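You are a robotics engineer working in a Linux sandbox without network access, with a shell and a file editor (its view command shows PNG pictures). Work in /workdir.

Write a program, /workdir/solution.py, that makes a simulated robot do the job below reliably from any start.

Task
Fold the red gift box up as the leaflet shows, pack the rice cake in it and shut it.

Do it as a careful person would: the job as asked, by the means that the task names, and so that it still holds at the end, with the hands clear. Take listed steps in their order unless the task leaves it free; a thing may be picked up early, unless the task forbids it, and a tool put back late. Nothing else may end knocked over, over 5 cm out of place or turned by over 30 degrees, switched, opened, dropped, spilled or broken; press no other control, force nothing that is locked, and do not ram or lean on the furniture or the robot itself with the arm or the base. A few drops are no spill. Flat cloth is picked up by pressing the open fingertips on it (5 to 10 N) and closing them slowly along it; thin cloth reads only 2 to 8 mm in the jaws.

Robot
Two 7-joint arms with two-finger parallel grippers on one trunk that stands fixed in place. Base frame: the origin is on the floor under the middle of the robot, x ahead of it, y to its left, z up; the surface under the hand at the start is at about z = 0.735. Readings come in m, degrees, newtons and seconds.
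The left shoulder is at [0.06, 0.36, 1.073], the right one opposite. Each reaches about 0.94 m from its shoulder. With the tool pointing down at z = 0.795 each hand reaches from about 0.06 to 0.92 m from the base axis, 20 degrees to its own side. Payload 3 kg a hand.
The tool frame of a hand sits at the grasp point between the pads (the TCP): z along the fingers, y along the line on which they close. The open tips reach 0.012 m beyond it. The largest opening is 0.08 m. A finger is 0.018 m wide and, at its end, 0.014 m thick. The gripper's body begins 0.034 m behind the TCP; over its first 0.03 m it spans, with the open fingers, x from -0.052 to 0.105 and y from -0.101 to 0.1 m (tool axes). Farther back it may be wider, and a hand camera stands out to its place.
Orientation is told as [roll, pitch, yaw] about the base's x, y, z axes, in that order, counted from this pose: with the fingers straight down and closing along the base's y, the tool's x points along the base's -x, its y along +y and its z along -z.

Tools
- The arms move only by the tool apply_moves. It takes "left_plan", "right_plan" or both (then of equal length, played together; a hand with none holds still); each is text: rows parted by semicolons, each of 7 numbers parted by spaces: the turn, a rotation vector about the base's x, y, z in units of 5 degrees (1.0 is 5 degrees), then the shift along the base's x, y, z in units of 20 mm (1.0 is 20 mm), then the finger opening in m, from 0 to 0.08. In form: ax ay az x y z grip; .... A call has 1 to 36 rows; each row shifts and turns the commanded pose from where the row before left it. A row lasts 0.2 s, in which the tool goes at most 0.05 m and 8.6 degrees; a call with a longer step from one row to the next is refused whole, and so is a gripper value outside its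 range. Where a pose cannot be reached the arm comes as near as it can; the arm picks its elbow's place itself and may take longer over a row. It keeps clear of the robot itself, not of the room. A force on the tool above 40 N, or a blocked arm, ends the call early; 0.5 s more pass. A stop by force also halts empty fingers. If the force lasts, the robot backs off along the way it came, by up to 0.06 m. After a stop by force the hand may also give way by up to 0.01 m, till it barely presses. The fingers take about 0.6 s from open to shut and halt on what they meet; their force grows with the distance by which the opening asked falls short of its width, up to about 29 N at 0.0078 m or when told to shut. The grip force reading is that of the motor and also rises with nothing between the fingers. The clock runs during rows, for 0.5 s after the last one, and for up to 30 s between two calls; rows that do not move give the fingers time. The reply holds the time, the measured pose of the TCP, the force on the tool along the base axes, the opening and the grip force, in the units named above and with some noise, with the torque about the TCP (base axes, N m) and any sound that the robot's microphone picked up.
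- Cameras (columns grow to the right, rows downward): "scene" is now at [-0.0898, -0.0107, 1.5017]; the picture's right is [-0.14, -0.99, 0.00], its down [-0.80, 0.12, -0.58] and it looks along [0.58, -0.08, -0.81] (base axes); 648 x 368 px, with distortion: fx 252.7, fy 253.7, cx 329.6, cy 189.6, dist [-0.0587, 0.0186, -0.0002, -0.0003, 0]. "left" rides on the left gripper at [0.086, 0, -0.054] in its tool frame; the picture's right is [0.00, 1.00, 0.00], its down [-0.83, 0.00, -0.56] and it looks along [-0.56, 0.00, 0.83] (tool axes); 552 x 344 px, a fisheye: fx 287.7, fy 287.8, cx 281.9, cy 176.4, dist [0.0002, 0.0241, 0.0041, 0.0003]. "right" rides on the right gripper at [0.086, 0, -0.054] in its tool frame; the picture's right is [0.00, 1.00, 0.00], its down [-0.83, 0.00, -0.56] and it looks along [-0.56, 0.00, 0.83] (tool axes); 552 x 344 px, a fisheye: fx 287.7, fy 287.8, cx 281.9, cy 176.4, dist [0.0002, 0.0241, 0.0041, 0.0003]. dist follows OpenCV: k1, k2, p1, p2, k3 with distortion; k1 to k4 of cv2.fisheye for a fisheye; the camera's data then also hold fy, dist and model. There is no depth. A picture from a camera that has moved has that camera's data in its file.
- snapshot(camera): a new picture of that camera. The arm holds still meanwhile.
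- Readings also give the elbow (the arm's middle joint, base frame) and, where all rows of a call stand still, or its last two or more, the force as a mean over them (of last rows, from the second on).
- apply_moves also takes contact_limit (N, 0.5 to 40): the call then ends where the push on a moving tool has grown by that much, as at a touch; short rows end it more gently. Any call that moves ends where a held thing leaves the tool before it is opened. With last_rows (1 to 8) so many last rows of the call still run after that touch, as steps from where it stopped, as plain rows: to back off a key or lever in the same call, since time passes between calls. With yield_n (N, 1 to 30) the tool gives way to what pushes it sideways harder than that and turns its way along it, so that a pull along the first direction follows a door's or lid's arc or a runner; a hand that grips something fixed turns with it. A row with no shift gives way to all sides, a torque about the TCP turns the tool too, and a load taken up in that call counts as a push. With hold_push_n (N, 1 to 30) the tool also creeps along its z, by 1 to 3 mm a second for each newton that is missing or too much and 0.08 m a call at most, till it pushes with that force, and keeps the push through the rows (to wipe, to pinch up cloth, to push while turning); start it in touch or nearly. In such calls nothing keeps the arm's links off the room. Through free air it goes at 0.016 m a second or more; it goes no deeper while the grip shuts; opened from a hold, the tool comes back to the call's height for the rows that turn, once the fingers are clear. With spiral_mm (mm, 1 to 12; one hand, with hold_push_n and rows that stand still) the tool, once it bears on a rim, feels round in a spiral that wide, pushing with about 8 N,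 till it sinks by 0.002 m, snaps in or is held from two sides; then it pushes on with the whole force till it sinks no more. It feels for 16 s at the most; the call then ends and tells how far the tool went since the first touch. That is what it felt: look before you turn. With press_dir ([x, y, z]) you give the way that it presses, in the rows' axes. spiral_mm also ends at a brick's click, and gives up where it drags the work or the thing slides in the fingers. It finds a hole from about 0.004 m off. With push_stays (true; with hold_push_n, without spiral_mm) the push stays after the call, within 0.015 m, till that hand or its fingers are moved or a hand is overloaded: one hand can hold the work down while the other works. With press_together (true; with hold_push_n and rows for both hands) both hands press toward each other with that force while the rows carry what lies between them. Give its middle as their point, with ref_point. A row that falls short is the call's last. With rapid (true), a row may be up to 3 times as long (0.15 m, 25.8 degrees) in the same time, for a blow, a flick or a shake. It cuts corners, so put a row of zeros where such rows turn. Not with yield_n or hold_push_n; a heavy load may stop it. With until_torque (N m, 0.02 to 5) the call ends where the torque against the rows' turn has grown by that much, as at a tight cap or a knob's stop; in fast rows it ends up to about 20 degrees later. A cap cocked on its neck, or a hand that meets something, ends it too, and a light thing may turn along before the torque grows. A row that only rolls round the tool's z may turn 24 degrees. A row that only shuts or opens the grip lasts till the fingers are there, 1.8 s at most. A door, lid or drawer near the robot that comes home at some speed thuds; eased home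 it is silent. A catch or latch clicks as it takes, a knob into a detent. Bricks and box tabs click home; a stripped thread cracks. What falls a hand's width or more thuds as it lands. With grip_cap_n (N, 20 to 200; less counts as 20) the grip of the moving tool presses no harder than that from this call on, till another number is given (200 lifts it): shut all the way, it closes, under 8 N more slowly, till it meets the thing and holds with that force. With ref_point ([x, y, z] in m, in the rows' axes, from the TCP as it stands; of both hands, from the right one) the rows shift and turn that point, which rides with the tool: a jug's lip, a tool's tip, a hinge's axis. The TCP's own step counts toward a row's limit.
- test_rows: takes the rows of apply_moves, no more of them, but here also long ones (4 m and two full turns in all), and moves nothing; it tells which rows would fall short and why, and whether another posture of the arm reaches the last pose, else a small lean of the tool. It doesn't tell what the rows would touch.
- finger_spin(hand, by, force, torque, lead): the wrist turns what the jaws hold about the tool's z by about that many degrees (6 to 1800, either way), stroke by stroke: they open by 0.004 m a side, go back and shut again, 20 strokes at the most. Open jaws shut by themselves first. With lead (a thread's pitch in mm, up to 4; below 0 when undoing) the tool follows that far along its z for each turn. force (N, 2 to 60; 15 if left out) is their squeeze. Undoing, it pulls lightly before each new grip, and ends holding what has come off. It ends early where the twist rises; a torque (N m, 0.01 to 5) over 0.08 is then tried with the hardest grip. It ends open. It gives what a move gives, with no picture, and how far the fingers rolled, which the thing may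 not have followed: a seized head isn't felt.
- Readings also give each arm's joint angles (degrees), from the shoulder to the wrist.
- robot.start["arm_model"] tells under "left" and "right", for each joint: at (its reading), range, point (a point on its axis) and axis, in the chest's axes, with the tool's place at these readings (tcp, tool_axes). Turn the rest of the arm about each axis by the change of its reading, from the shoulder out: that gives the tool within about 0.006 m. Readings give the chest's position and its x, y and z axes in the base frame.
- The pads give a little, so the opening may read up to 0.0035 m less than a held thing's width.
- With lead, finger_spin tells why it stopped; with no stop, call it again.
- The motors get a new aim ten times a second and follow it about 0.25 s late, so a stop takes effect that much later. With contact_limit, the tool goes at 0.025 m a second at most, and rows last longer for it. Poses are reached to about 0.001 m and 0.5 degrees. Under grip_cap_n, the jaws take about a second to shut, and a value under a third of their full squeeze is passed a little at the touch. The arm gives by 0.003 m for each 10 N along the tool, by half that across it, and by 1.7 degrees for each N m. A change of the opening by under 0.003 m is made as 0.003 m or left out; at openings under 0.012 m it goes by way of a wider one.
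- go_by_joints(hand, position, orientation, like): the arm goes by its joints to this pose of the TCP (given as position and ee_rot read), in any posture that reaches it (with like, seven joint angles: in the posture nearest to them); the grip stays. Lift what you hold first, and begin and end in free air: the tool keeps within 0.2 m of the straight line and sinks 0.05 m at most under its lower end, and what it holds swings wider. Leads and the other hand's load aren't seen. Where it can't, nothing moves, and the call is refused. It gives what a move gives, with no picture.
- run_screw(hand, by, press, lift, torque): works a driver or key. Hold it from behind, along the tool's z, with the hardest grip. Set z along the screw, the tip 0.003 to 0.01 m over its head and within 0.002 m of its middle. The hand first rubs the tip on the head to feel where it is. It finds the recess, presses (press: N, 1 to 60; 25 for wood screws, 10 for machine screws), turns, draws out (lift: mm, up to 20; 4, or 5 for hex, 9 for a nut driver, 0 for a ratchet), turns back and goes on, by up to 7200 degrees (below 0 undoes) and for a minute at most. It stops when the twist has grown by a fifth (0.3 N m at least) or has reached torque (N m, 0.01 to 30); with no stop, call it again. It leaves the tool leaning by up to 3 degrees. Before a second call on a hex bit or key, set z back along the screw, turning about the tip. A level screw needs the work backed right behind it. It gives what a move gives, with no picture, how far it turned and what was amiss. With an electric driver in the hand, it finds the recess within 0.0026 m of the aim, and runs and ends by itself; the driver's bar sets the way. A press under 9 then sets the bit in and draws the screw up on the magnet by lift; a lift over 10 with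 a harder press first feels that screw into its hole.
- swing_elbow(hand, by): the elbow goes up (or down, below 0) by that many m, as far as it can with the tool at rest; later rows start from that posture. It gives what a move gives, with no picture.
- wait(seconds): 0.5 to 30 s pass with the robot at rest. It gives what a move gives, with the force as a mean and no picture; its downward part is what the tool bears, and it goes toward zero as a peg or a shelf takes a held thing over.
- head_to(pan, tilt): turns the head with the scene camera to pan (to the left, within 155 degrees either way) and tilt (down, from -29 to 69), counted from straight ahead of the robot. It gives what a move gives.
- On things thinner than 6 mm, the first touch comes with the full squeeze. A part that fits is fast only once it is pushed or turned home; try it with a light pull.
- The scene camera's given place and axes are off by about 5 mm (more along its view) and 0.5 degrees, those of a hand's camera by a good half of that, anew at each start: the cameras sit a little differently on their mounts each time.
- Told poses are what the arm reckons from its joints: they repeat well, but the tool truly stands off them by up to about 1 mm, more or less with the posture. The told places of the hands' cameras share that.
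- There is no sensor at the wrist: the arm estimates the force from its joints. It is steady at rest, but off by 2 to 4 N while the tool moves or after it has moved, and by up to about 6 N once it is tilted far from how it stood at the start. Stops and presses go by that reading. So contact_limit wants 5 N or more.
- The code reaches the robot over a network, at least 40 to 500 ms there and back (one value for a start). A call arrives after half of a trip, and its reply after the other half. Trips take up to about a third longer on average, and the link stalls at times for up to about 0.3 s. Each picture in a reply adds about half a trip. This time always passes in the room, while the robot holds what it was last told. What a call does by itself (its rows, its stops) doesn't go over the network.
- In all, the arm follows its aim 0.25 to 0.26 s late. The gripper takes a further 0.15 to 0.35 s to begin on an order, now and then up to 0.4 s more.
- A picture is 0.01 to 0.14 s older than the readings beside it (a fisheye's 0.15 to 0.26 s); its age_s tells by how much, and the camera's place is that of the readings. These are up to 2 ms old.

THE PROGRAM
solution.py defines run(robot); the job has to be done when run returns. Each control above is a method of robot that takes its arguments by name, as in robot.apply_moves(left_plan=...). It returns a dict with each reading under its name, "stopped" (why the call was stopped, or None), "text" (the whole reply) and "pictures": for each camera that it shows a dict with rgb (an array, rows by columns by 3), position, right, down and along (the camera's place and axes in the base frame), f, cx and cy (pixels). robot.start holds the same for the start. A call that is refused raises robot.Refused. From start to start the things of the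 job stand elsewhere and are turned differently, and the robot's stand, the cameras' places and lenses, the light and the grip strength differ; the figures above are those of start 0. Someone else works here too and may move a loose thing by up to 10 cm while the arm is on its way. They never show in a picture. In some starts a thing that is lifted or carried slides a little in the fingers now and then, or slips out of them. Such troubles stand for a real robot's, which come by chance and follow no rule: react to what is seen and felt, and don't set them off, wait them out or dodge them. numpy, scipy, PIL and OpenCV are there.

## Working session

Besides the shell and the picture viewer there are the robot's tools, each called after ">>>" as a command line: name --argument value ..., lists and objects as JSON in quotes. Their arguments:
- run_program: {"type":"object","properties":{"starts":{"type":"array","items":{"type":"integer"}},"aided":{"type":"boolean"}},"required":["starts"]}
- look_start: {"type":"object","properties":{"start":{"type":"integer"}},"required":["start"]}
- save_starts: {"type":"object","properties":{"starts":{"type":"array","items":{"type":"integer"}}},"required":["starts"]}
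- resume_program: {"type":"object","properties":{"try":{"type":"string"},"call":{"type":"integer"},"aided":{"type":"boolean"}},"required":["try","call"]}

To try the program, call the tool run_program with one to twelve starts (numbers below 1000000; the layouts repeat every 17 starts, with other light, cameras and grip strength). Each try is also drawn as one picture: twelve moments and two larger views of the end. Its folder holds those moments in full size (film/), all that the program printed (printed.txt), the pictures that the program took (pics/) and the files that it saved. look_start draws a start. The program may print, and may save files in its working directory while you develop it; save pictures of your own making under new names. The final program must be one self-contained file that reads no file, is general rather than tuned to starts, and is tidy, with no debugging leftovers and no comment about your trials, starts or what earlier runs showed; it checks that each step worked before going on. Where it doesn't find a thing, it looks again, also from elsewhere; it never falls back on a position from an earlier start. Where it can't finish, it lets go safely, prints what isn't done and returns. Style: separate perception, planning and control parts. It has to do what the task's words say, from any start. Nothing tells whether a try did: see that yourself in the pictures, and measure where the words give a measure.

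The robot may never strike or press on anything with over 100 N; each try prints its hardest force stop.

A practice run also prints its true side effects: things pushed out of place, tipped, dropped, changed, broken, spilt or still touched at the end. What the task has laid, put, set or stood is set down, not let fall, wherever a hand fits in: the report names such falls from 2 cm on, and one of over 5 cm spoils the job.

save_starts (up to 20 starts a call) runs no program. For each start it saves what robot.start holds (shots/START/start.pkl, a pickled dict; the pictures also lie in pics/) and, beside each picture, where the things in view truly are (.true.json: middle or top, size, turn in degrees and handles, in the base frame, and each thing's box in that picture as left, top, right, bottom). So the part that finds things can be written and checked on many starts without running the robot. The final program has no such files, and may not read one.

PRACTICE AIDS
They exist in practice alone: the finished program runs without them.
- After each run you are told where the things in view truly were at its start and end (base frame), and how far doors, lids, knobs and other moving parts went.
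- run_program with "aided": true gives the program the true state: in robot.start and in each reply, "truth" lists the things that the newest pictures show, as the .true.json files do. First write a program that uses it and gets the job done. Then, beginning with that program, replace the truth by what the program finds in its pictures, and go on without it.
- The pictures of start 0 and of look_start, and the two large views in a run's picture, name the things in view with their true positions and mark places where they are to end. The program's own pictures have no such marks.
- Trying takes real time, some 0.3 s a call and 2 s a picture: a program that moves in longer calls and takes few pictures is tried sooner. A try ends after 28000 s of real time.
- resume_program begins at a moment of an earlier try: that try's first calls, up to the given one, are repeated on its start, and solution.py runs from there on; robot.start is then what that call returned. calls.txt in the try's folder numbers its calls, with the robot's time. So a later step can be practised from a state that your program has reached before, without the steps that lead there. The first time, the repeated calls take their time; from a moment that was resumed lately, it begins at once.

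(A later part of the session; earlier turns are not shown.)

>>> run_program --starts '[1]' --aided true

```text
start 1: the program ran to its end; ended at 21 s after 19 calls; force stops 0; side effects: none; picture: runs/003_start1/film.png
truly, at the start (base frame, m): red gift box middle [0.425, -0.085, 0.745], turned -91.0 degrees; rice cake middle [0.563, 0.227, 0.761], turned 50.0 degrees; red gift box inside top [0.429, -0.085, 0.747], turned -91.0 degrees; red gift box right lid wing middle [0.574, -0.195, 0.745], turned to 0.0 degrees (shut 90.0, open 0.0); red gift box right back ear middle [0.499, -0.201, 0.745], turned to 0.0 degrees (shut 90.0, open 0.0); red gift box right wall top middle [0.424, -0.246, 0.745], turned to -0.0 degrees (shut 90.0, open 0.0); red gift box right inner wall middle [0.423, -0.278, 0.745], turned to -0.0 degrees (shut 90.0, open 0.0); red gift box right outer wall middle [0.424, -0.213, 0.745], turned to 0.0 degrees (shut 90.0, open 0.0); red gift box lid middle [0.576, -0.086, 0.745], turned to -0.0 degrees (shut 90.0, open 0.0); gift box leaflet middle [0.789, -0.089, 0.877], turned -91.0 degrees; red gift box back wall middle [0.501, -0.086, 0.745], turned to -0.0 degrees (shut 90.0, open 0.0); gift box work board middle [0.61, -0.087, 0.739], turned -91.0 degrees; red gift box tuck flap middle [0.646, -0.087, 0.745], turned to -0.0 degrees (shut 90.0, open 0.0); red gift box right front ear middle [0.35, -0.199, 0.745], turned to -0.0 degrees (shut 90.0, open 0.0); red gift box left inner wall middle [0.427, 0.108, 0.745], turned to -0.0 degrees (shut 90.0, open 0.0); red gift box left lid wing middle [0.576, 0.022, 0.745], turned to 0.0 degrees (shut 90.0, open 0.0)
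truly, at the end (base frame, m): red gift box middle [0.425, -0.085, 0.745], turned -91.0 degrees; rice cake middle [0.563, 0.227, 0.761], turned 50.0 degrees; red gift box inside top [0.429, -0.085, 0.747], turned -91.0 degrees; red gift box right front ear middle [0.35, -0.199, 0.745], turned to -0.0 degrees (shut 90.0, open 0.0); red gift box front wall middle [0.35, -0.084, 0.745], turned to 0.0 degrees (shut 90.0, open 0.0); red gift box right outer wall middle [0.424, -0.213, 0.745], turned to 0.0 degrees (shut 90.0, open 0.0); red gift box right wall top middle [0.424, -0.246, 0.745], turned to -0.0 degrees (shut 90.0, open 0.0); red gift box right inner wall middle [0.423, -0.278, 0.745], turned to -0.0 degrees (shut 90.0, open 0.0); red gift box right back ear middle [0.499, -0.201, 0.745], turned to 0.0 degrees (shut 90.0, open 0.0); red gift box left front ear middle [0.352, 0.031, 0.745], turned to -0.0 degrees (shut 90.0, open 0.0); red gift box back wall middle [0.501, -0.086, 0.745], turned to -0.0 degrees (shut 90.0, open 0.0); red gift box left outer wall middle [0.427, 0.043, 0.745], turned to 0.0 degrees (shut 90.0, open 0.0); red gift box left wall top middle [0.427, 0.076, 0.745], turned to -0.0 degrees (shut 90.0, open 0.0); red gift box left back ear middle [0.501, 0.029, 0.745], turned to 0.0 degrees (shut 90.0, open 0.0); red gift box right lid wing middle [0.574, -0.195, 0.745], turned to 0.0 degrees (shut 90.0, open 0.0); red gift box lid middle [0.576, -0.086, 0.745], turned to -0.0 degrees (shut 90.0, open 0.0)
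truly, parts that move: red gift box right lid wing turns from 90 (shut) to 0 (open) degrees: 0 at the start, 0 to 0 on the way, 0 at the end; red gift box right back ear turns from 90 (shut) to 0 (open) degrees: 0 at the start, 0 to 0 on the way, 0 at the end; red gift box right wall top turns from 90 (shut) to 0 (open) degrees: -0 at the start, -0 to -0 on the way, -0 at the end; red gift box right inner wall turns from 90 (shut) to 0 (open) degrees: -0 at the start, -0 to -0 on the way, -0 at the end; red gift box right outer wall turns from 90 (shut) to 0 (open) degrees: 0 at the start, 0 to 0 on the way, 0 at the end; red gift box lid turns from 90 (shut) to 0 (open) degrees: -0 at the start, -0 to -0 on the way, -0 at the end; red gift box back wall turns from 90 (shut) to 0 (open) degrees: -0 at the start, -0 to -0 on the way, -0 at the end; red gift box tuck flap turns from 90 (shut) to 0 (open) degrees: -0 at the start, -0 to -0 on the way, -0 at the end
[0.0001, -0.0002, 1.073]
chest axes: [[1.0, -0.0001, 0.0], [0.0001, 1.0, 0.0001], [0.0, -0.0001, 1.0]]
head pan, tilt: [12.2, 53.3] []
time_s: 16.5
left_position: [0.4497, 0.3495, 1.05]
left_ee_rot: [0.0, -0.1, 0.1]
left_force: [0.2, 0.4, 0.1]
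left_ft_torque: [-0.15, 0.03, -0.15]
left_finger_gap: 0.0799
left_grip_force: 0.0
left_joint angles: [3.8, -26.5, -2.1, 148.8, -1.2, 57.6, 2.6]
left_elbow: [-0.0068, 0.3671, 1.3931]
right_position: [0.4303, -0.2399, 0.8404]
right_ee_rot: [0.1, 20.4, 0.0]
right_force: [3.5, 0.0, 3.0]
right_ft_torque: [-0.12, 0.45, 0.1]
right_finger_gap: 0.0799
right_grip_force: 0.1
right_joint angles: [5.6, 9.2, 10.3, 144.6, 5.5, 46.1, 11.5]
right_elbow: [0.1889, -0.333, 1.3719]
right joints allow a turn about the tool's z of: [110.0, -260.0]
chest position: [0.0001, -0.0001, 1.073]
chest axes: [[1.0, 0.0, 0.0], [0.0, 1.0, 0.0], [0.0, 0.0, 1.0]]
head pan, tilt: [12.2, 53.3] []
time_s: 18.4
left_position: [0.4495, 0.3494, 1.0502]
left_ee_rot: [0.1, -0.1, 0.1]
left_force: [-0.6, 0.4, 0.1]
left_ft_torque: [-0.09, -0.03, -0.12]
left_finger_gap: 0.0799
left_grip_force: 0.1
left_joint angles: [3.8, -26.5, -2.1, 148.8, -1.2, 57.6, 2.6]
left_elbow: [-0.0068, 0.3671, 1.3931]
right_position: [0.5499, -0.1494, 0.8397]
right_ee_rot: [-0.2, 20.2, -0.1]
right_force: [0.5, -2.2, 0.3]
right_ft_torque: [0.03, -0.01, -0.15]
right_finger_gap: 0.0799
right_grip_force: 0.1
right_joint angles: [9.2, 27.7, 12.5, 115.4, 1.5, 56.5, 20.3]
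right_elbow: [0.2719, -0.3068, 1.3151]
right joints allow a turn about the tool's z of: [110.0, -260.0]
chest position: [-0.0001, -0.0001, 1.073]
chest axes: [[1.0, 0.0001, 0.0002], [-0.0001, 1.0, 0.0001], [-0.0002, -0.0001, 1.0]]
head pan, tilt: [12.2, 53.3] []
time_s: 20.8
left_position: [0.4498, 0.3494, 1.0501]
left_ee_rot: [0.0, 0.0, 0.1]
left_force: [-0.2, 0.3, 0.5]
left_ft_torque: [-0.14, 0.0, -0.07]
left_finger_gap: 0.0799
left_grip_force: 0.0
left_joint angles: [3.8, -26.4, -2.1, 148.7, -1.2, 57.6, 2.6]
left_elbow: [-0.0061, 0.3668, 1.3929]
right_position: [0.3199, -0.1513, 0.8403]
right_ee_rot: [0.0, 19.6, 0.3]
right_force: [2.8, 0.3, 0.2]
right_ft_torque: [0.1, 0.41, -0.12]
right_finger_gap: 0.0799
right_grip_force: 0.0
right_joint angles: [13.5, 1.0, 21.8, 157.0, 17.0, 39.6, 20.3]
right_elbow: [0.1332, -0.311, 1.388]
right joints allow a turn about the tool's z of: [90.0, -230.0]
chest position: [0.0002, -0.0001, 1.073]
chest axes: [[1.0, 0.0, 0.0], [0.0, 1.0, 0.0], [0.0, 0.0, 1.0]]
head pan, tilt: [12.2, 53.3] []
```

```bash
cd /workdir; ls -R runs/003_start1; cat runs/003_start1/calls.txt; head -c 1500 runs/003_start1/printed.txt; grep -n "apply_moves" runs/003_start1/printed.txt
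```

```text
runs/003_start1:
calls.txt
film
film.png
pics
printed.txt
solution.py

runs/003_start1/film:
00_0s.png
01_0s.png
02_6s.png
03_6s.png
04_6s.png
05_11s.png
06_11s.png
07_17s.png
08_17s.png
09_17s.png
10_21s.png
11_21s.png

runs/003_start1/pics:
000_left.json
000_left.png
000_right.json
000_right.png
000_scene.json
000_scene.png
003_right.json
003_right.png
006_right.json
006_right.png
008_right.json
008_right.png
010_right.json
010_right.png
013_right.json
013_right.png
015_right.json
015_right.png
018_right.json
018_right.png
020_right.json
020_right.png
022_right.json
022_right.png
1 1.8 s apply_moves
2 3.9 s apply_moves
3 4.0 s snapshot
4 5.7 s apply_moves
5 5.8 s snapshot
6 7.8 s apply_moves
7 7.9 s snapshot
8 9.2 s apply_moves
9 9.4 s snapshot
10 11.3 s apply_moves
11 11.4 s snapshot
12 14.1 s apply_moves
13 14.2 s snapshot
14 16.5 s apply_moves
15 16.6 s snapshot
16 18.4 s apply_moves
17 18.5 s snapshot
18 20.8 s apply_moves
19 21.0 s snapshot
[{'name': 'red gift box', 'centre': [0.425, -0.085, 0.745], 'size': [0.196, 0.093, 0.003], 'yaw': -91.0, 'tilt': 0, 'foot_top_z': [0.744, 0.747]}, {'name': 'rice cake', 'centre': [0.563, 0.227, 0.761], 'size': [0.142, 0.046, 0.041], 'yaw': 50.0, 'tilt': 6, 'foot_top_z': [0.733, 0.788]}, {'name': 'red gift box inside', 'top': [0.429, -0.085, 0.747], 'size': [0.152, 0.066], 'yaw': -91.0}, {'name': 'red gift box right lid wing', 'centre': [0.574, -0.195, 0.745], 'handles': [[0.583, -0.216, 0.745]], 'moves': 'turns', 'axis': [-1.0, 0.01, 0.0], 'pivot': [0.573, -0.173, 0.745], 'now': 0.0, 'shut_open': [90.0, 0.0]}, {'name': 'red gift box right back ear', 'centre': [0.499, -0.201, 0.745], 'handles': [[0.495, -0.215, 0.745]], 'moves': 'turns', 'axis': [-1.0, 0.01, 0.0], 'pivot': [0.501, -0.181, 0.745], 'now': 0.0, 'shut_open':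 [90.0, 0.0]}, {'name': 'red gift box right wall top', 'centre': [0.424, -0.246, 0.745], 'moves': 'turns', 'axis': [-1.0, 0.01, 0.0], 'pivot': [0.424, -0.242, 0.745], 'now': -0.0, 'shut_open': [90.0, 0.0]}, {'name': 'red gift box right inner wall', 'centre': [0.423, -0.278, 0.745], 'handles': [[0.423, -0.299, 0.745]], 'moves': 'turns', 'axis': [-1.0, 0.01, 0.0], 'pivot': [0.424, -0.249, 0.745], 'now': -0.0, 'shut_open': [90.0, 0.0]}, {'name': 'red gift box right outer wall', 'centre': [0.424, -0.213, 0.745], 'moves': 'turns', 'axis': [-1.0, 0.01, 0.0], 'pivot': [0.424, -0.183, 0.745], 'now': 0.0, 'shut_open': [90.0, 0.0]}, {'name': 'red gift box lid', 'centre':
```

View /workdir/runs/003_start1/film.png

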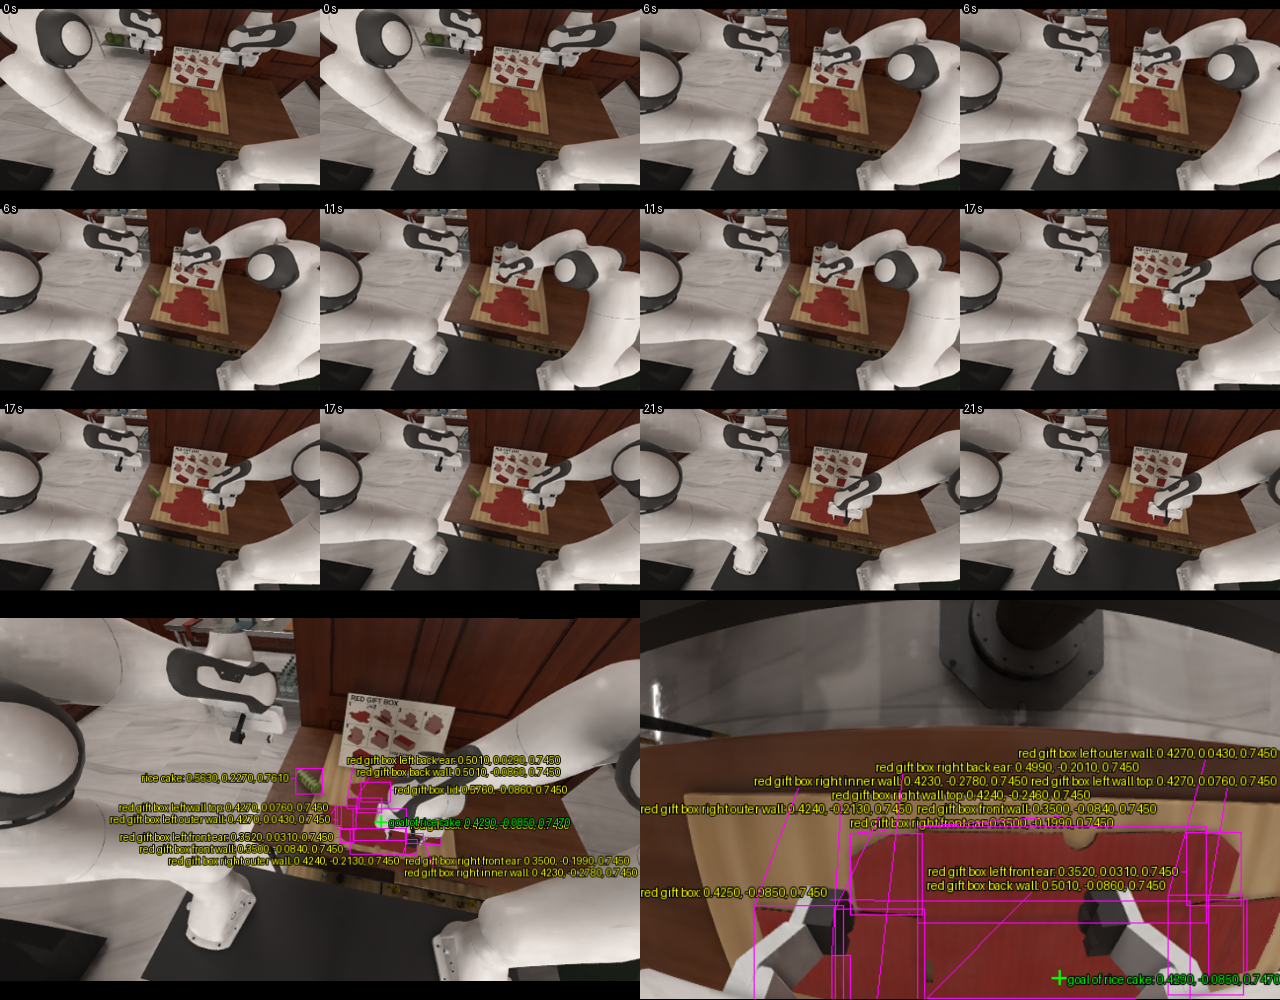

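```bash
cd /workdir; cat > dev/mont.py <<'E'
import sys,cv2,numpy as np,glob
# usage: mont.py out cols scale rot files...
out,cols,sc,rot=sys.argv[1],int(sys.argv[2]),float(sys.argv[3]),int(sys.argv[4])
ims=[]
for f in sys.argv[5:]:
    im=cv2.imread(f)
    if rot and 'scene' not in f: im=im[::-1,::-1].copy()
    im=cv2.resize(im,None,fx=sc,fy=sc,interpolation=cv2.INTER_CUBIC)
    cv2.putText(im,f.split('/')[-1][:-4],(4,14),0,0.5,(0,255,255),1)
    ims.append(im)
H=max(i.shape[0] for i in ims);W=max(i.shape[1] for i in ims)
ims=[cv2.copyMakeBorder(i,0,H-i.shape[0],0,W-i.shape[1],0) for i in ims]
while len(ims)%cols: ims.append(ims[0]*0)
cv2.imwrite(out,np.vstack([np.hstack(ims[i:i+cols]) for i in range(0,len(ims),cols)]))
E
cd runs/003_start1/pics; python3 ../../../dev/mont.py /workdir/dev/a.png 2 1.7 1 006_right.png 008_right.png 010_right.png 013_right.png;  python3 ../../../dev/mont.py /workdir/dev/b.png 2 1.7 1 015_right.png 018_right.png 020_right.png 022_right.png
```

```text
(no output)
```

View /workdir/dev/a.png

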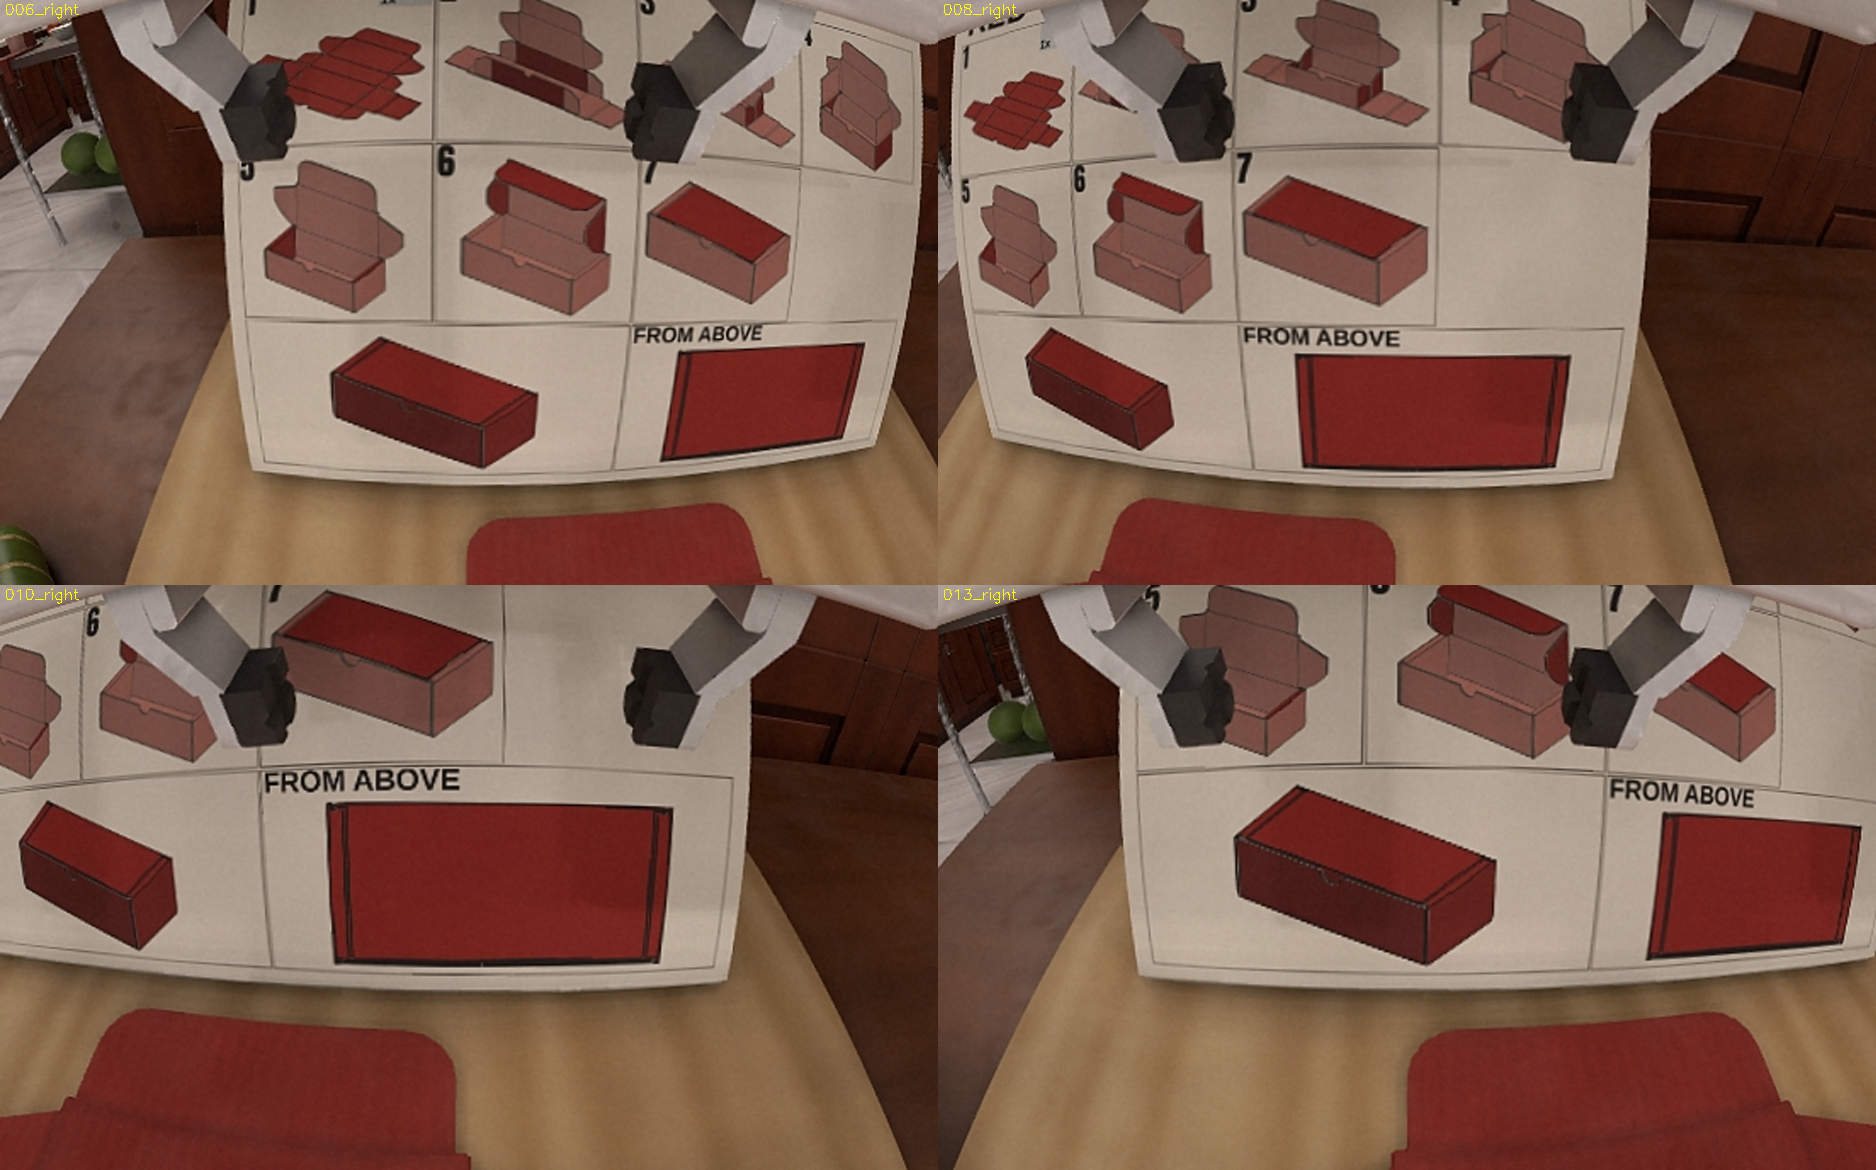

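View /workdir/dev/b.png

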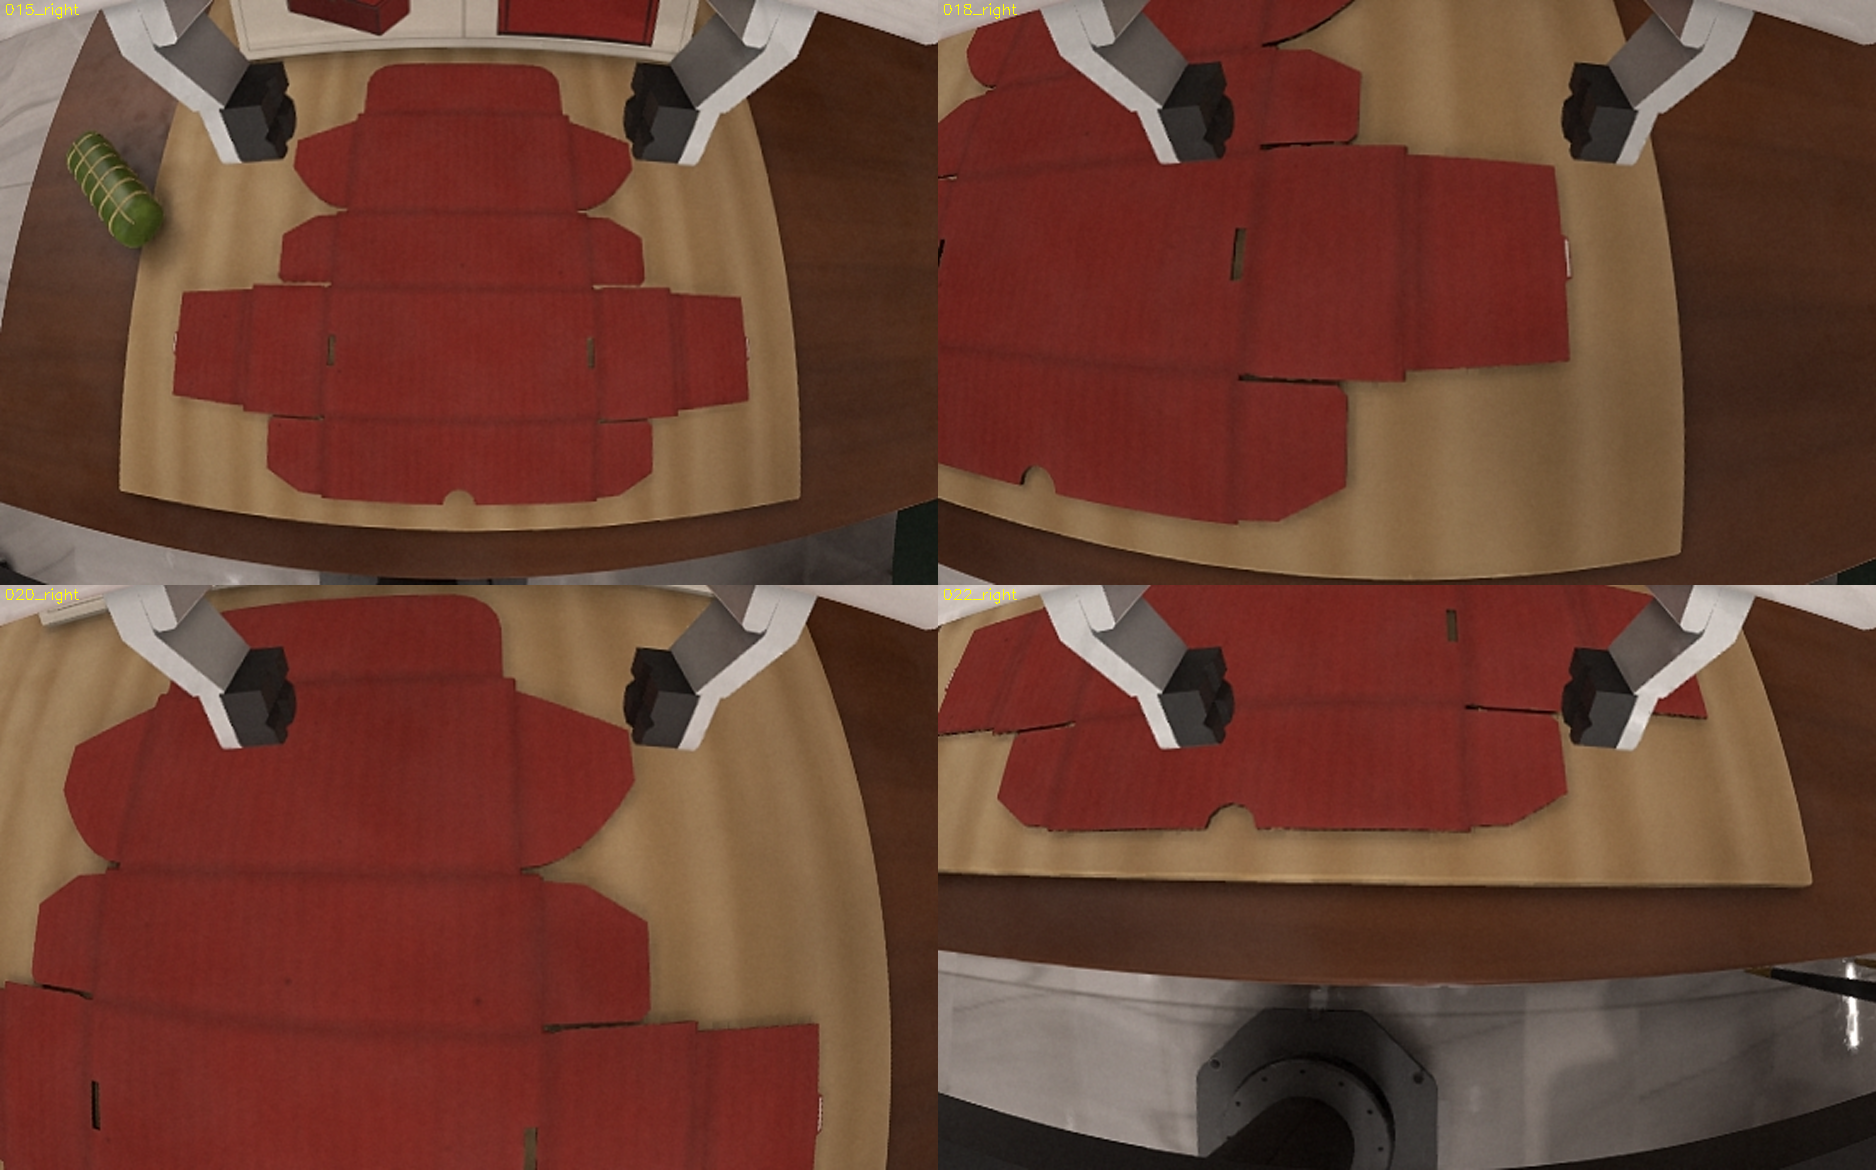

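```bash
cd /workdir; pip list 2>/dev/null | head -30; which gcc g++ cc; grep -n "^\['" runs/003_start1/printed.txt | head -3
cat > dev/lib.py <<'E'
import numpy as np, cv2, json
from scipy.spatial.transform import Rotation as Rot
np.set_printoptions(precision=1,suppress=True,linewidth=200)
R0=np.diag([-1.,1,-1])
def mat(rpy): return Rot.from_euler('xyz',rpy,degrees=True).as_matrix()@R0
def rx(a): return Rot.from_euler('x',a,degrees=True).as_matrix()
def ry(a): return Rot.from_euler('y',a,degrees=True).as_matrix()
def rz(a): return Rot.from_euler('z',a,degrees=True).as_matrix()
SH={'front wall':'F','back wall':'B','lid':'Lid','tuck flap':'T','left front ear':'lfe','left back ear':'lbe','right front ear':'rfe','right back ear':'rbe','left outer wall':'lo','right outer wall':'ro','left wall top':'lt','right wall top':'rt','left inner wall':'li','right inner wall':'ri','left lid wing':'lw','right lid wing':'rw'}
class X:
    """poses in the box frame, mm; z=0 on the board"""
    def __init__(s,robot,O=None,yaw=None):
        s.r=robot; s.st=dict(robot.start); s.n=0
        if O is None:
            b=[t for t in s.st['truth'] if t['name']=='red gift box'][0]
            O=b['centre'][:2]; yaw=b['yaw']+90
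        s.O=np.array([O[0],O[1],0.744]); s.B=rz(yaw)
        s.g={h:round(s.st[h+'_finger_gap'],3) for h in('left','right')}
        s.cmd={h:s.meas(h) for h in ('left','right')}
    def meas(s,h): return (s.B.T@(np.array(s.st[h+'_position'])-s.O)*1000, s.B.T@mat(s.st[h+'_ee_rot']))
    def truth(s):
        o=[]
        for t in s.st.get('truth',[]):
            n=t['name'].replace('red gift box ','')
            if n in SH: o.append('%s=%.0f'%(SH[n],t['now']))
            elif n=='red gift box': o.append('box%s y%.0f t%s'%(s.B.T@(np.array(t['centre'])-s.O)*1000,t['yaw'],t['tilt']))
        return ' '.join(sorted(o))
    def rep(s,tag,hs):
        o='%d %s t=%.1f'%(s.n,tag,s.st['time_s'])
        for h in hs:
            p,R=s.meas(h)
            e=np.degrees(Rot.from_matrix(R@s.cmd[h][1].T).magnitude())
            o+=' | %s p%s e%s r%.1f F%s g%.1f/%.0f'%(h[0],p,p-s.cmd[h][0],e,s.B.T@np.array(s.st[h+'_force']),s.st[h+'_finger_gap']*1000,s.st[h+'_grip_force'])
        if s.st.get('stopped'): o+=' STOP '+str(s.st['stopped'])
        for l in s.st['text'].split('\n'):
            k=l.split(':')[0]
            if not(k.startswith(('left_','right_','chest','head','time_s')) or 'allow a turn' in k): o+=' <<'+l[:200]+'>>'
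        print(o); 
        if s.showtruth: print('      ',s.truth())
    showtruth=True
    def rows(s,h,way,ns,base):
        p0,Ra=base; g0=s.g[h]; out=[]
        for (p,R,g),n in zip(way,ns):
            rv=s.B@Rot.from_matrix(R@Ra.T).as_rotvec(degrees=True); d=s.B@(np.array(p,float)-p0)
            out+=[' '.join('%.5f'%v for v in [*(rv/n/5),*(d/n/20),g])]*n
            p0,Ra=np.array(p,float),R
        return out
    def mv(s,tag='',step=30,rstep=7,frm='cmd',**kw):
        """left=[(p,R,g),..], right=[...]"""
        hs=[h for h in('left','right') if h in kw]; W={}
        for h in hs:
            w=kw.pop(h); w=[w] if isinstance(w,tuple) else w
            W[h]=[];pp,RR=s.cmd[h];gg=s.g[h]
            for q in w:
                pp=np.array(q[0],float) if q[0] is not None else pp
                RR=q[1] if len(q)>1 and q[1] is not None else RR
                gg=q[2]/1000 if len(q)>2 and q[2] is not None else gg
                W[h].append((pp,RR,gg))
        base={h:(s.cmd[h] if frm=='cmd' else s.meas(h)) for h in hs}
        ns=[]
        for i in range(len(W[hs[0]])):
            n=1
            for h in hs:
                a=W[h][i-1] if i else base[h]; b=W[h][i]
                n=max(n,int(np.ceil(np.linalg.norm(b[0]-a[0])/step)),int(np.ceil(np.degrees(Rot.from_matrix(b[1]@a[1].T).magnitude())/rstep)))
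            ns.append(n)
        rows={h:s.rows(h,W[h],ns,base[h]) for h in hs}
        for i in range(0,sum(ns),36):
            s.st=s.r.apply_moves(**{h+'_plan':';'.join(rows[h][i:i+36]) for h in hs},**kw); s.n+=1
            if s.st.get('stopped'): break
        for h in hs: s.cmd[h]=W[h][-1][:2]; s.g[h]=W[h][-1][2]
        s.rep(tag,hs)
        if s.st.get('stopped'):
            for h in hs: s.cmd[h]=s.meas(h)
    def sync(s):
        for h in s.cmd: s.cmd[h]=s.meas(h)
    def snap(s,c,tag=None):
        r=s.r.snapshot(camera=c); s.n+=1
        s.st={**s.st,**r}
        p=r['pictures'][c]
        if tag: cv2.imwrite('x_%s.png'%tag,p['rgb'][:,:,::-1])
        print('%d snap %s %s'%(s.n,c,tag),s.truth() if s.showtruth else '')
        return p
    def wait(s,t,hs=('left','right')):
        s.st=s.r.wait(seconds=t); s.n+=1; s.rep('wait',hs)
E
cat > dev/b.sh <<'E'
#!/bin/bash
cd /workdir; cat dev/lib.py "$@" > solution.py; python3 -c "import ast;ast.parse(open('solution.py').read())"
E
chmod +x dev/b.sh
cat > dev/e2.py <<'E'
def run(robot):
    x=X(robot); x.showtruth=False
    # left hand as model, right hand as camera
    P=np.array([0,120,230.])
    x.mv('a',left=(P,R0,80),right=((0,-150,260),R0,80))
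    # right tool looking along +y : camera axis level
    Rc=rz(90)@ry(-56)@R0
    x.mv('b',right=((0,-60,290),Rc,80))
    for i,(yaw,g) in enumerate([(0,80),(-45,80),(-90,80),(-90,0),(0,0)]):
        x.mv('c',left=(P,rz(yaw)@R0,g)); x.wait(1); x.snap('right','h%d'%i)
    x.mv('d',left=((0,100,200),rz(-90)@R0,80))
    x.mv('d',left=((0,60,230),rx(-90)@rz(-90)@R0,80)); x.snap('right','h5')
E
dev/b.sh dev/e2.py
```

```text
2:['Refused', 'start']which: no gcc in (/usr/local/sbin:/usr/local/bin:/usr/sbin:/usr/bin:/sbin:/bin)
which: no g++ in (/usr/local/sbin:/usr/local/bin:/usr/sbin:/usr/bin:/sbin:/bin)
which: no cc in (/usr/local/sbin:/usr/local/bin:/usr/sbin:/usr/bin:/sbin:/bin)
```

>>> run_program --starts '[1]' --aided true

```text
start 1: the program ran to its end; ended at 32 s after 20 calls; force stops 0; side effects: none; picture: runs/004_start1/film.png
truly, at the start (base frame, m): red gift box middle [0.425, -0.085, 0.745], turned -91.0 degrees; rice cake middle [0.563, 0.227, 0.761], turned 50.0 degrees; red gift box inside top [0.429, -0.085, 0.747], turned -91.0 degrees; red gift box right lid wing middle [0.574, -0.195, 0.745], turned to 0.0 degrees (shut 90.0, open 0.0); red gift box right back ear middle [0.499, -0.201, 0.745], turned to 0.0 degrees (shut 90.0, open 0.0); red gift box right wall top middle [0.424, -0.246, 0.745], turned to -0.0 degrees (shut 90.0, open 0.0); red gift box right inner wall middle [0.423, -0.278, 0.745], turned to -0.0 degrees (shut 90.0, open 0.0); red gift box right outer wall middle [0.424, -0.213, 0.745], turned to 0.0 degrees (shut 90.0, open 0.0); red gift box lid middle [0.576, -0.086, 0.745], turned to -0.0 degrees (shut 90.0, open 0.0); gift box leaflet middle [0.789, -0.089, 0.877], turned -91.0 degrees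; red gift box back wall middle [0.501, -0.086, 0.745], turned to -0.0 degrees (shut 90.0, open 0.0); gift box work board middle [0.61, -0.087, 0.739], turned -91.0 degrees; red gift box tuck flap middle [0.646, -0.087, 0.745], turned to -0.0 degrees (shut 90.0, open 0.0); red gift box right front ear middle [0.35, -0.199, 0.745], turned to -0.0 degrees (shut 90.0, open 0.0); red gift box left inner wall middle [0.427, 0.108, 0.745], turned to -0.0 degrees (shut 90.0, open 0.0); red gift box left lid wing middle [0.576, 0.022, 0.745], turned to 0.0 degrees (shut 90.0, open 0.0)
truly, at the end (base frame, m): red gift box middle [0.425, -0.085, 0.745], turned -91.0 degrees; rice cake middle [0.563, 0.227, 0.761], turned 50.0 degrees; red gift box inside top [0.429, -0.085, 0.747], turned -91.0 degrees; red gift box left outer wall middle [0.427, 0.043, 0.745], turned to 0.0 degrees (shut 90.0, open 0.0); red gift box left back ear middle [0.501, 0.029, 0.745], turned to 0.0 degrees (shut 90.0, open 0.0); red gift box left front ear middle [0.352, 0.031, 0.745], turned to -0.0 degrees (shut 90.0, open 0.0); red gift box front wall middle [0.35, -0.084, 0.745], turned to 0.0 degrees (shut 90.0, open 0.0); red gift box back wall middle [0.501, -0.086, 0.745], turned to -0.0 degrees (shut 90.0, open 0.0); red gift box left wall top middle [0.427, 0.076, 0.745], turned to -0.0 degrees (shut 90.0, open 0.0); red gift box left inner wall middle [0.427, 0.108, 0.745], turned to -0.0 degrees (shut 90.0, open 0.0); red gift box left lid wing middle [0.576, 0.022, 0.745], turned to 0.0 degrees (shut 90.0, open 0.0); red gift box lid middle [0.576, -0.086, 0.745], turned to -0.0 degrees (shut 90.0, open 0.0); red gift box right outer wall middle [0.424, -0.213, 0.745], turned to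 0.0 degrees (shut 90.0, open 0.0); red gift box right back ear middle [0.499, -0.201, 0.745], turned to 0.0 degrees (shut 90.0, open 0.0); red gift box right front ear middle [0.35, -0.199, 0.745], turned to -0.0 degrees (shut 90.0, open 0.0); red gift box right wall top middle [0.424, -0.246, 0.745], turned to -0.0 degrees (shut 90.0, open 0.0)
truly, parts that move: red gift box right lid wing turns from 90 (shut) to 0 (open) degrees: 0 at the start, 0 to 0 on the way, 0 at the end; red gift box right back ear turns from 90 (shut) to 0 (open) degrees: 0 at the start, 0 to 0 on the way, 0 at the end; red gift box right wall top turns from 90 (shut) to 0 (open) degrees: -0 at the start, -0 to -0 on the way, -0 at the end; red gift box right inner wall turns from 90 (shut) to 0 (open) degrees: -0 at the start, -0 to -0 on the way, -0 at the end; red gift box right outer wall turns from 90 (shut) to 0 (open) degrees: 0 at the start, 0 to 0 on the way, 0 at the end; red gift box lid turns from 90 (shut) to 0 (open) degrees: -0 at the start, -0 to -0 on the way, -0 at the end; red gift box back wall turns from 90 (shut) to 0 (open) degrees: -0 at the start, -0 to -0 on the way, -0 at the end; red gift box tuck flap turns from 90 (shut) to 0 (open) degrees: -0 at the start, -0 to -0 on the way, -0 at the end
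1 a t=2.8 | l p[ -0.2 119.4 230.6] e[-0.2 -0.6  0.6] r0.4 F[1.3 0.1 1.8] g79.9/0 | r p[   0.2 -149.5  259.5] e[ 0.2  0.5 -0.5] r0.1 F[ 2.1 -0.6  1. ] g79.9/0
2 b t=6.4 | r p[ -0.4 -59.8 289.4] e[-0.4  0.2 -0.6] r0.3 F[ 1.8 -0.6  1.1] g79.9/0
3 c t=7.3 | l p[  0.4 119.8 230.8] e[ 0.4 -0.2  0.8] r0.3 F[0.4 0.1 0.7] g79.9/0
4 wait t=8.9 | l p[  0.4 119.8 230.8] e[ 0.4 -0.2  0.8] r0.3 F[0.4 0.  0.8] g79.9/0 | r p[ -0.2 -60.2 289.3] e[-0.2 -0.2 -0.7] r0.3 F[ 1.4 -0.3  0.4] g79.9/0
5 snap right h0 
6 c t=11.2 | l p[  0.1 119.5 231. ] e[ 0.1 -0.5  1. ] r0.2 F[-1.   0.2  0.7] g79.9/0
7 wait t=12.8 | l p[  0.  119.5 230.9] e[ 0.  -0.5  0.9] r0.2 F[-1.1  0.3  0.8] g79.9/0 | r p[ -0.2 -60.2 289.3] e[-0.2 -0.2 -0.7] r0.3 F[ 1.3 -0.3  0.6] g79.9/0
8 snap right h1 
9 c t=15.1 | l p[  0.  119.4 230.8] e[ 0.  -0.6  0.8] r0.1 F[-0.5 -0.1 -0.6] g79.9/0
10 wait t=16.7 | l p[  0.  119.4 230.8] e[ 0.  -0.6  0.8] r0.1 F[-0.5 -0.1 -0.6] g79.9/0 | r p[ -0.2 -60.2 289.3] e[-0.2 -0.2 -0.7] r0.3 F[ 1.3 -0.3  0.7] g79.9/0
11 snap right h2 
12 c t=18.6 | l p[  0.  119.4 230.8] e[ 0.  -0.6  0.8] r0.1 F[-0.4 -0.2 -0.5] g0.0/32
13 wait t=20.2 | l p[  0.  119.4 230.8] e[ 0.  -0.6  0.8] r0.1 F[-0.5 -0.1 -0.6] g0.0/32 | r p[ -0.2 -60.2 289.3] e[-0.2 -0.2 -0.7] r0.3 F[ 1.4 -0.1  0.5] g79.9/0
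14 snap right h3 
15 c t=23.7 | l p[ -0.1 119.4 230.9] e[-0.1 -0.6  0.9] r0.3 F[-0.1  0.4  1.3] g0.0/32
16 wait t=25.4 | l p[ -0.1 119.4 230.8] e[-0.1 -0.6  0.8] r0.5 F[-0.1  0.3  1.3] g0.0/32 | r p[ -0.2 -60.2 289.3] e[-0.2 -0.2 -0.7] r0.3 F[ 1.3 -0.2  0.5] g79.9/0
17 snap right h4 
18 d t=28.8 | l p[  0.4 100.3 200.2] e[0.4 0.3 0.2] r0.3 F[-0.1  1.3  0. ] g79.9/0
19 d t=32.1 | l p[  0.2  60.  230.4] e[0.2 0.  0.4] r0.2 F[ 0.9  2.2 -2.9] g79.9/0
20 snap right h5
```

```bash
cd /workdir/runs/004_start1; python3 -c "import importlib.metadata as m;print([d.name for d in m.distributions()])"; python3 ../../dev/mont.py /workdir/dev/a.png 3 1.15 1 x_h?.png
```

```text
['opencv-python-headless', 'PyOpenGL', 'scipy', 'pillow', 'fsspec', 'numpy', 'absl-py', 'glfw', 'mujoco', 'etils', 'typing_extensions', 'importlib_resources', 'zipp']
```

View /workdir/dev/a.png

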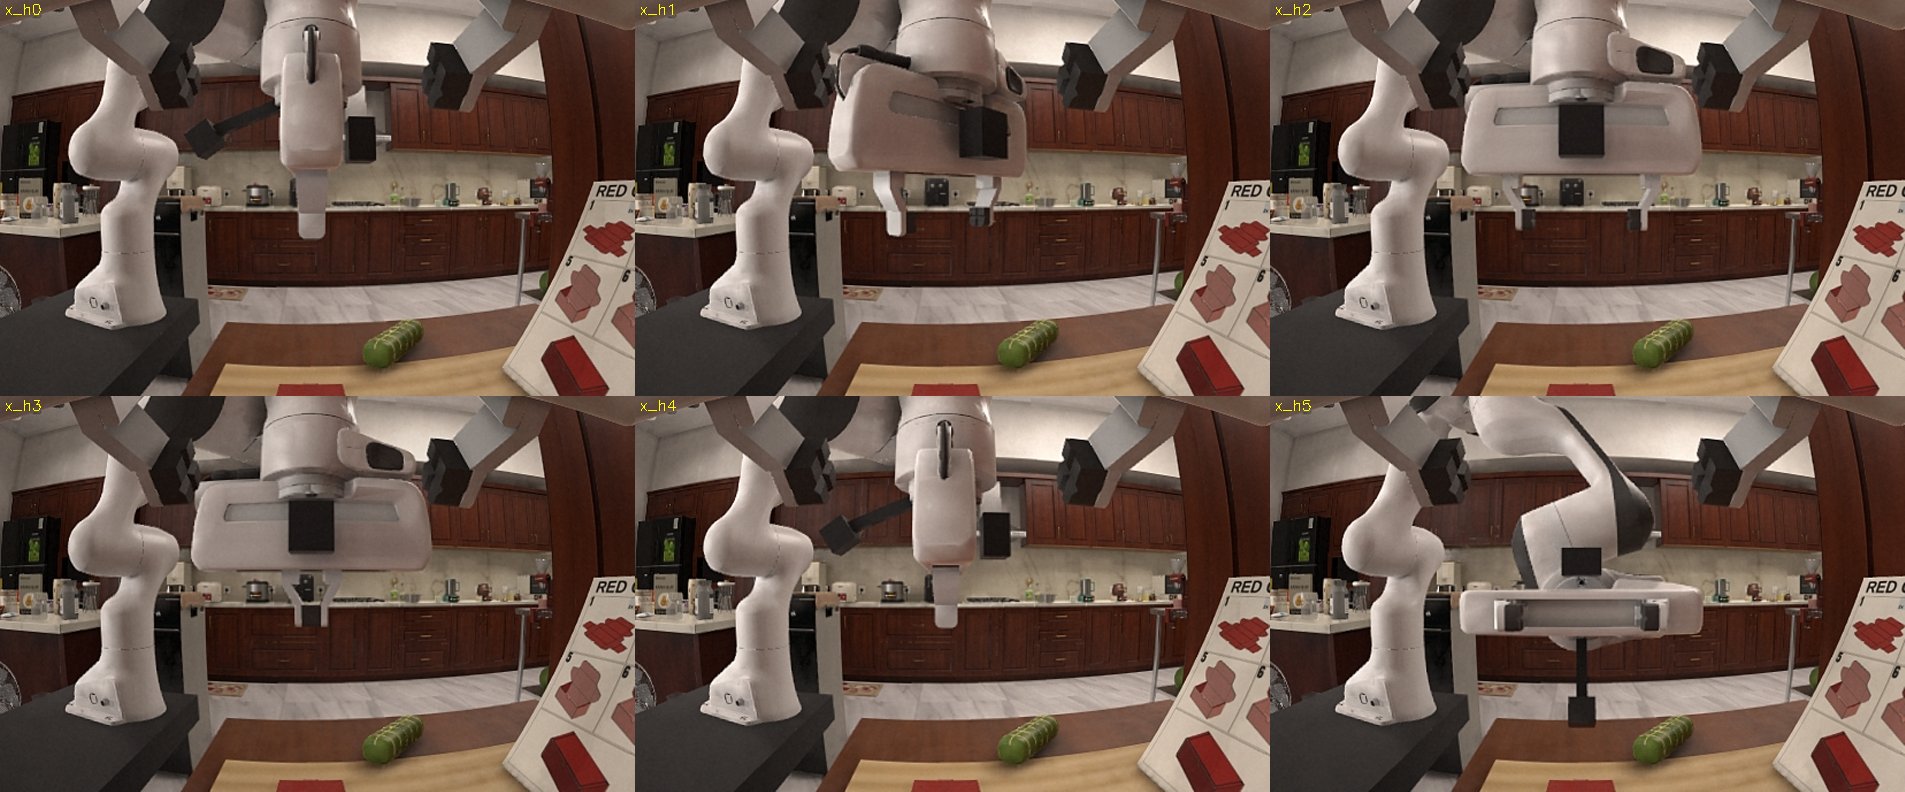

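```bash
cd /workdir/runs/004_start1; python3 -c "
import cv2,numpy as np
o=[]
for i,(x0,x1) in [(2,(155,385)),(3,(155,385)),(0,(145,375)),(5,(155,385))]:
    im=cv2.imread(f'x_h{i}.png')[::-1,::-1]
    y0=90 if i!=5 else 120
    o.append(cv2.resize(im[y0:y0+130,x0:x1],None,fx=4,fy=4,interpolation=cv2.INTER_CUBIC))
cv2.imwrite('/workdir/dev/a.png',np.vstack([np.hstack(o[:2]),np.hstack(o[2:])]))
"
```

```text
(no output)
```

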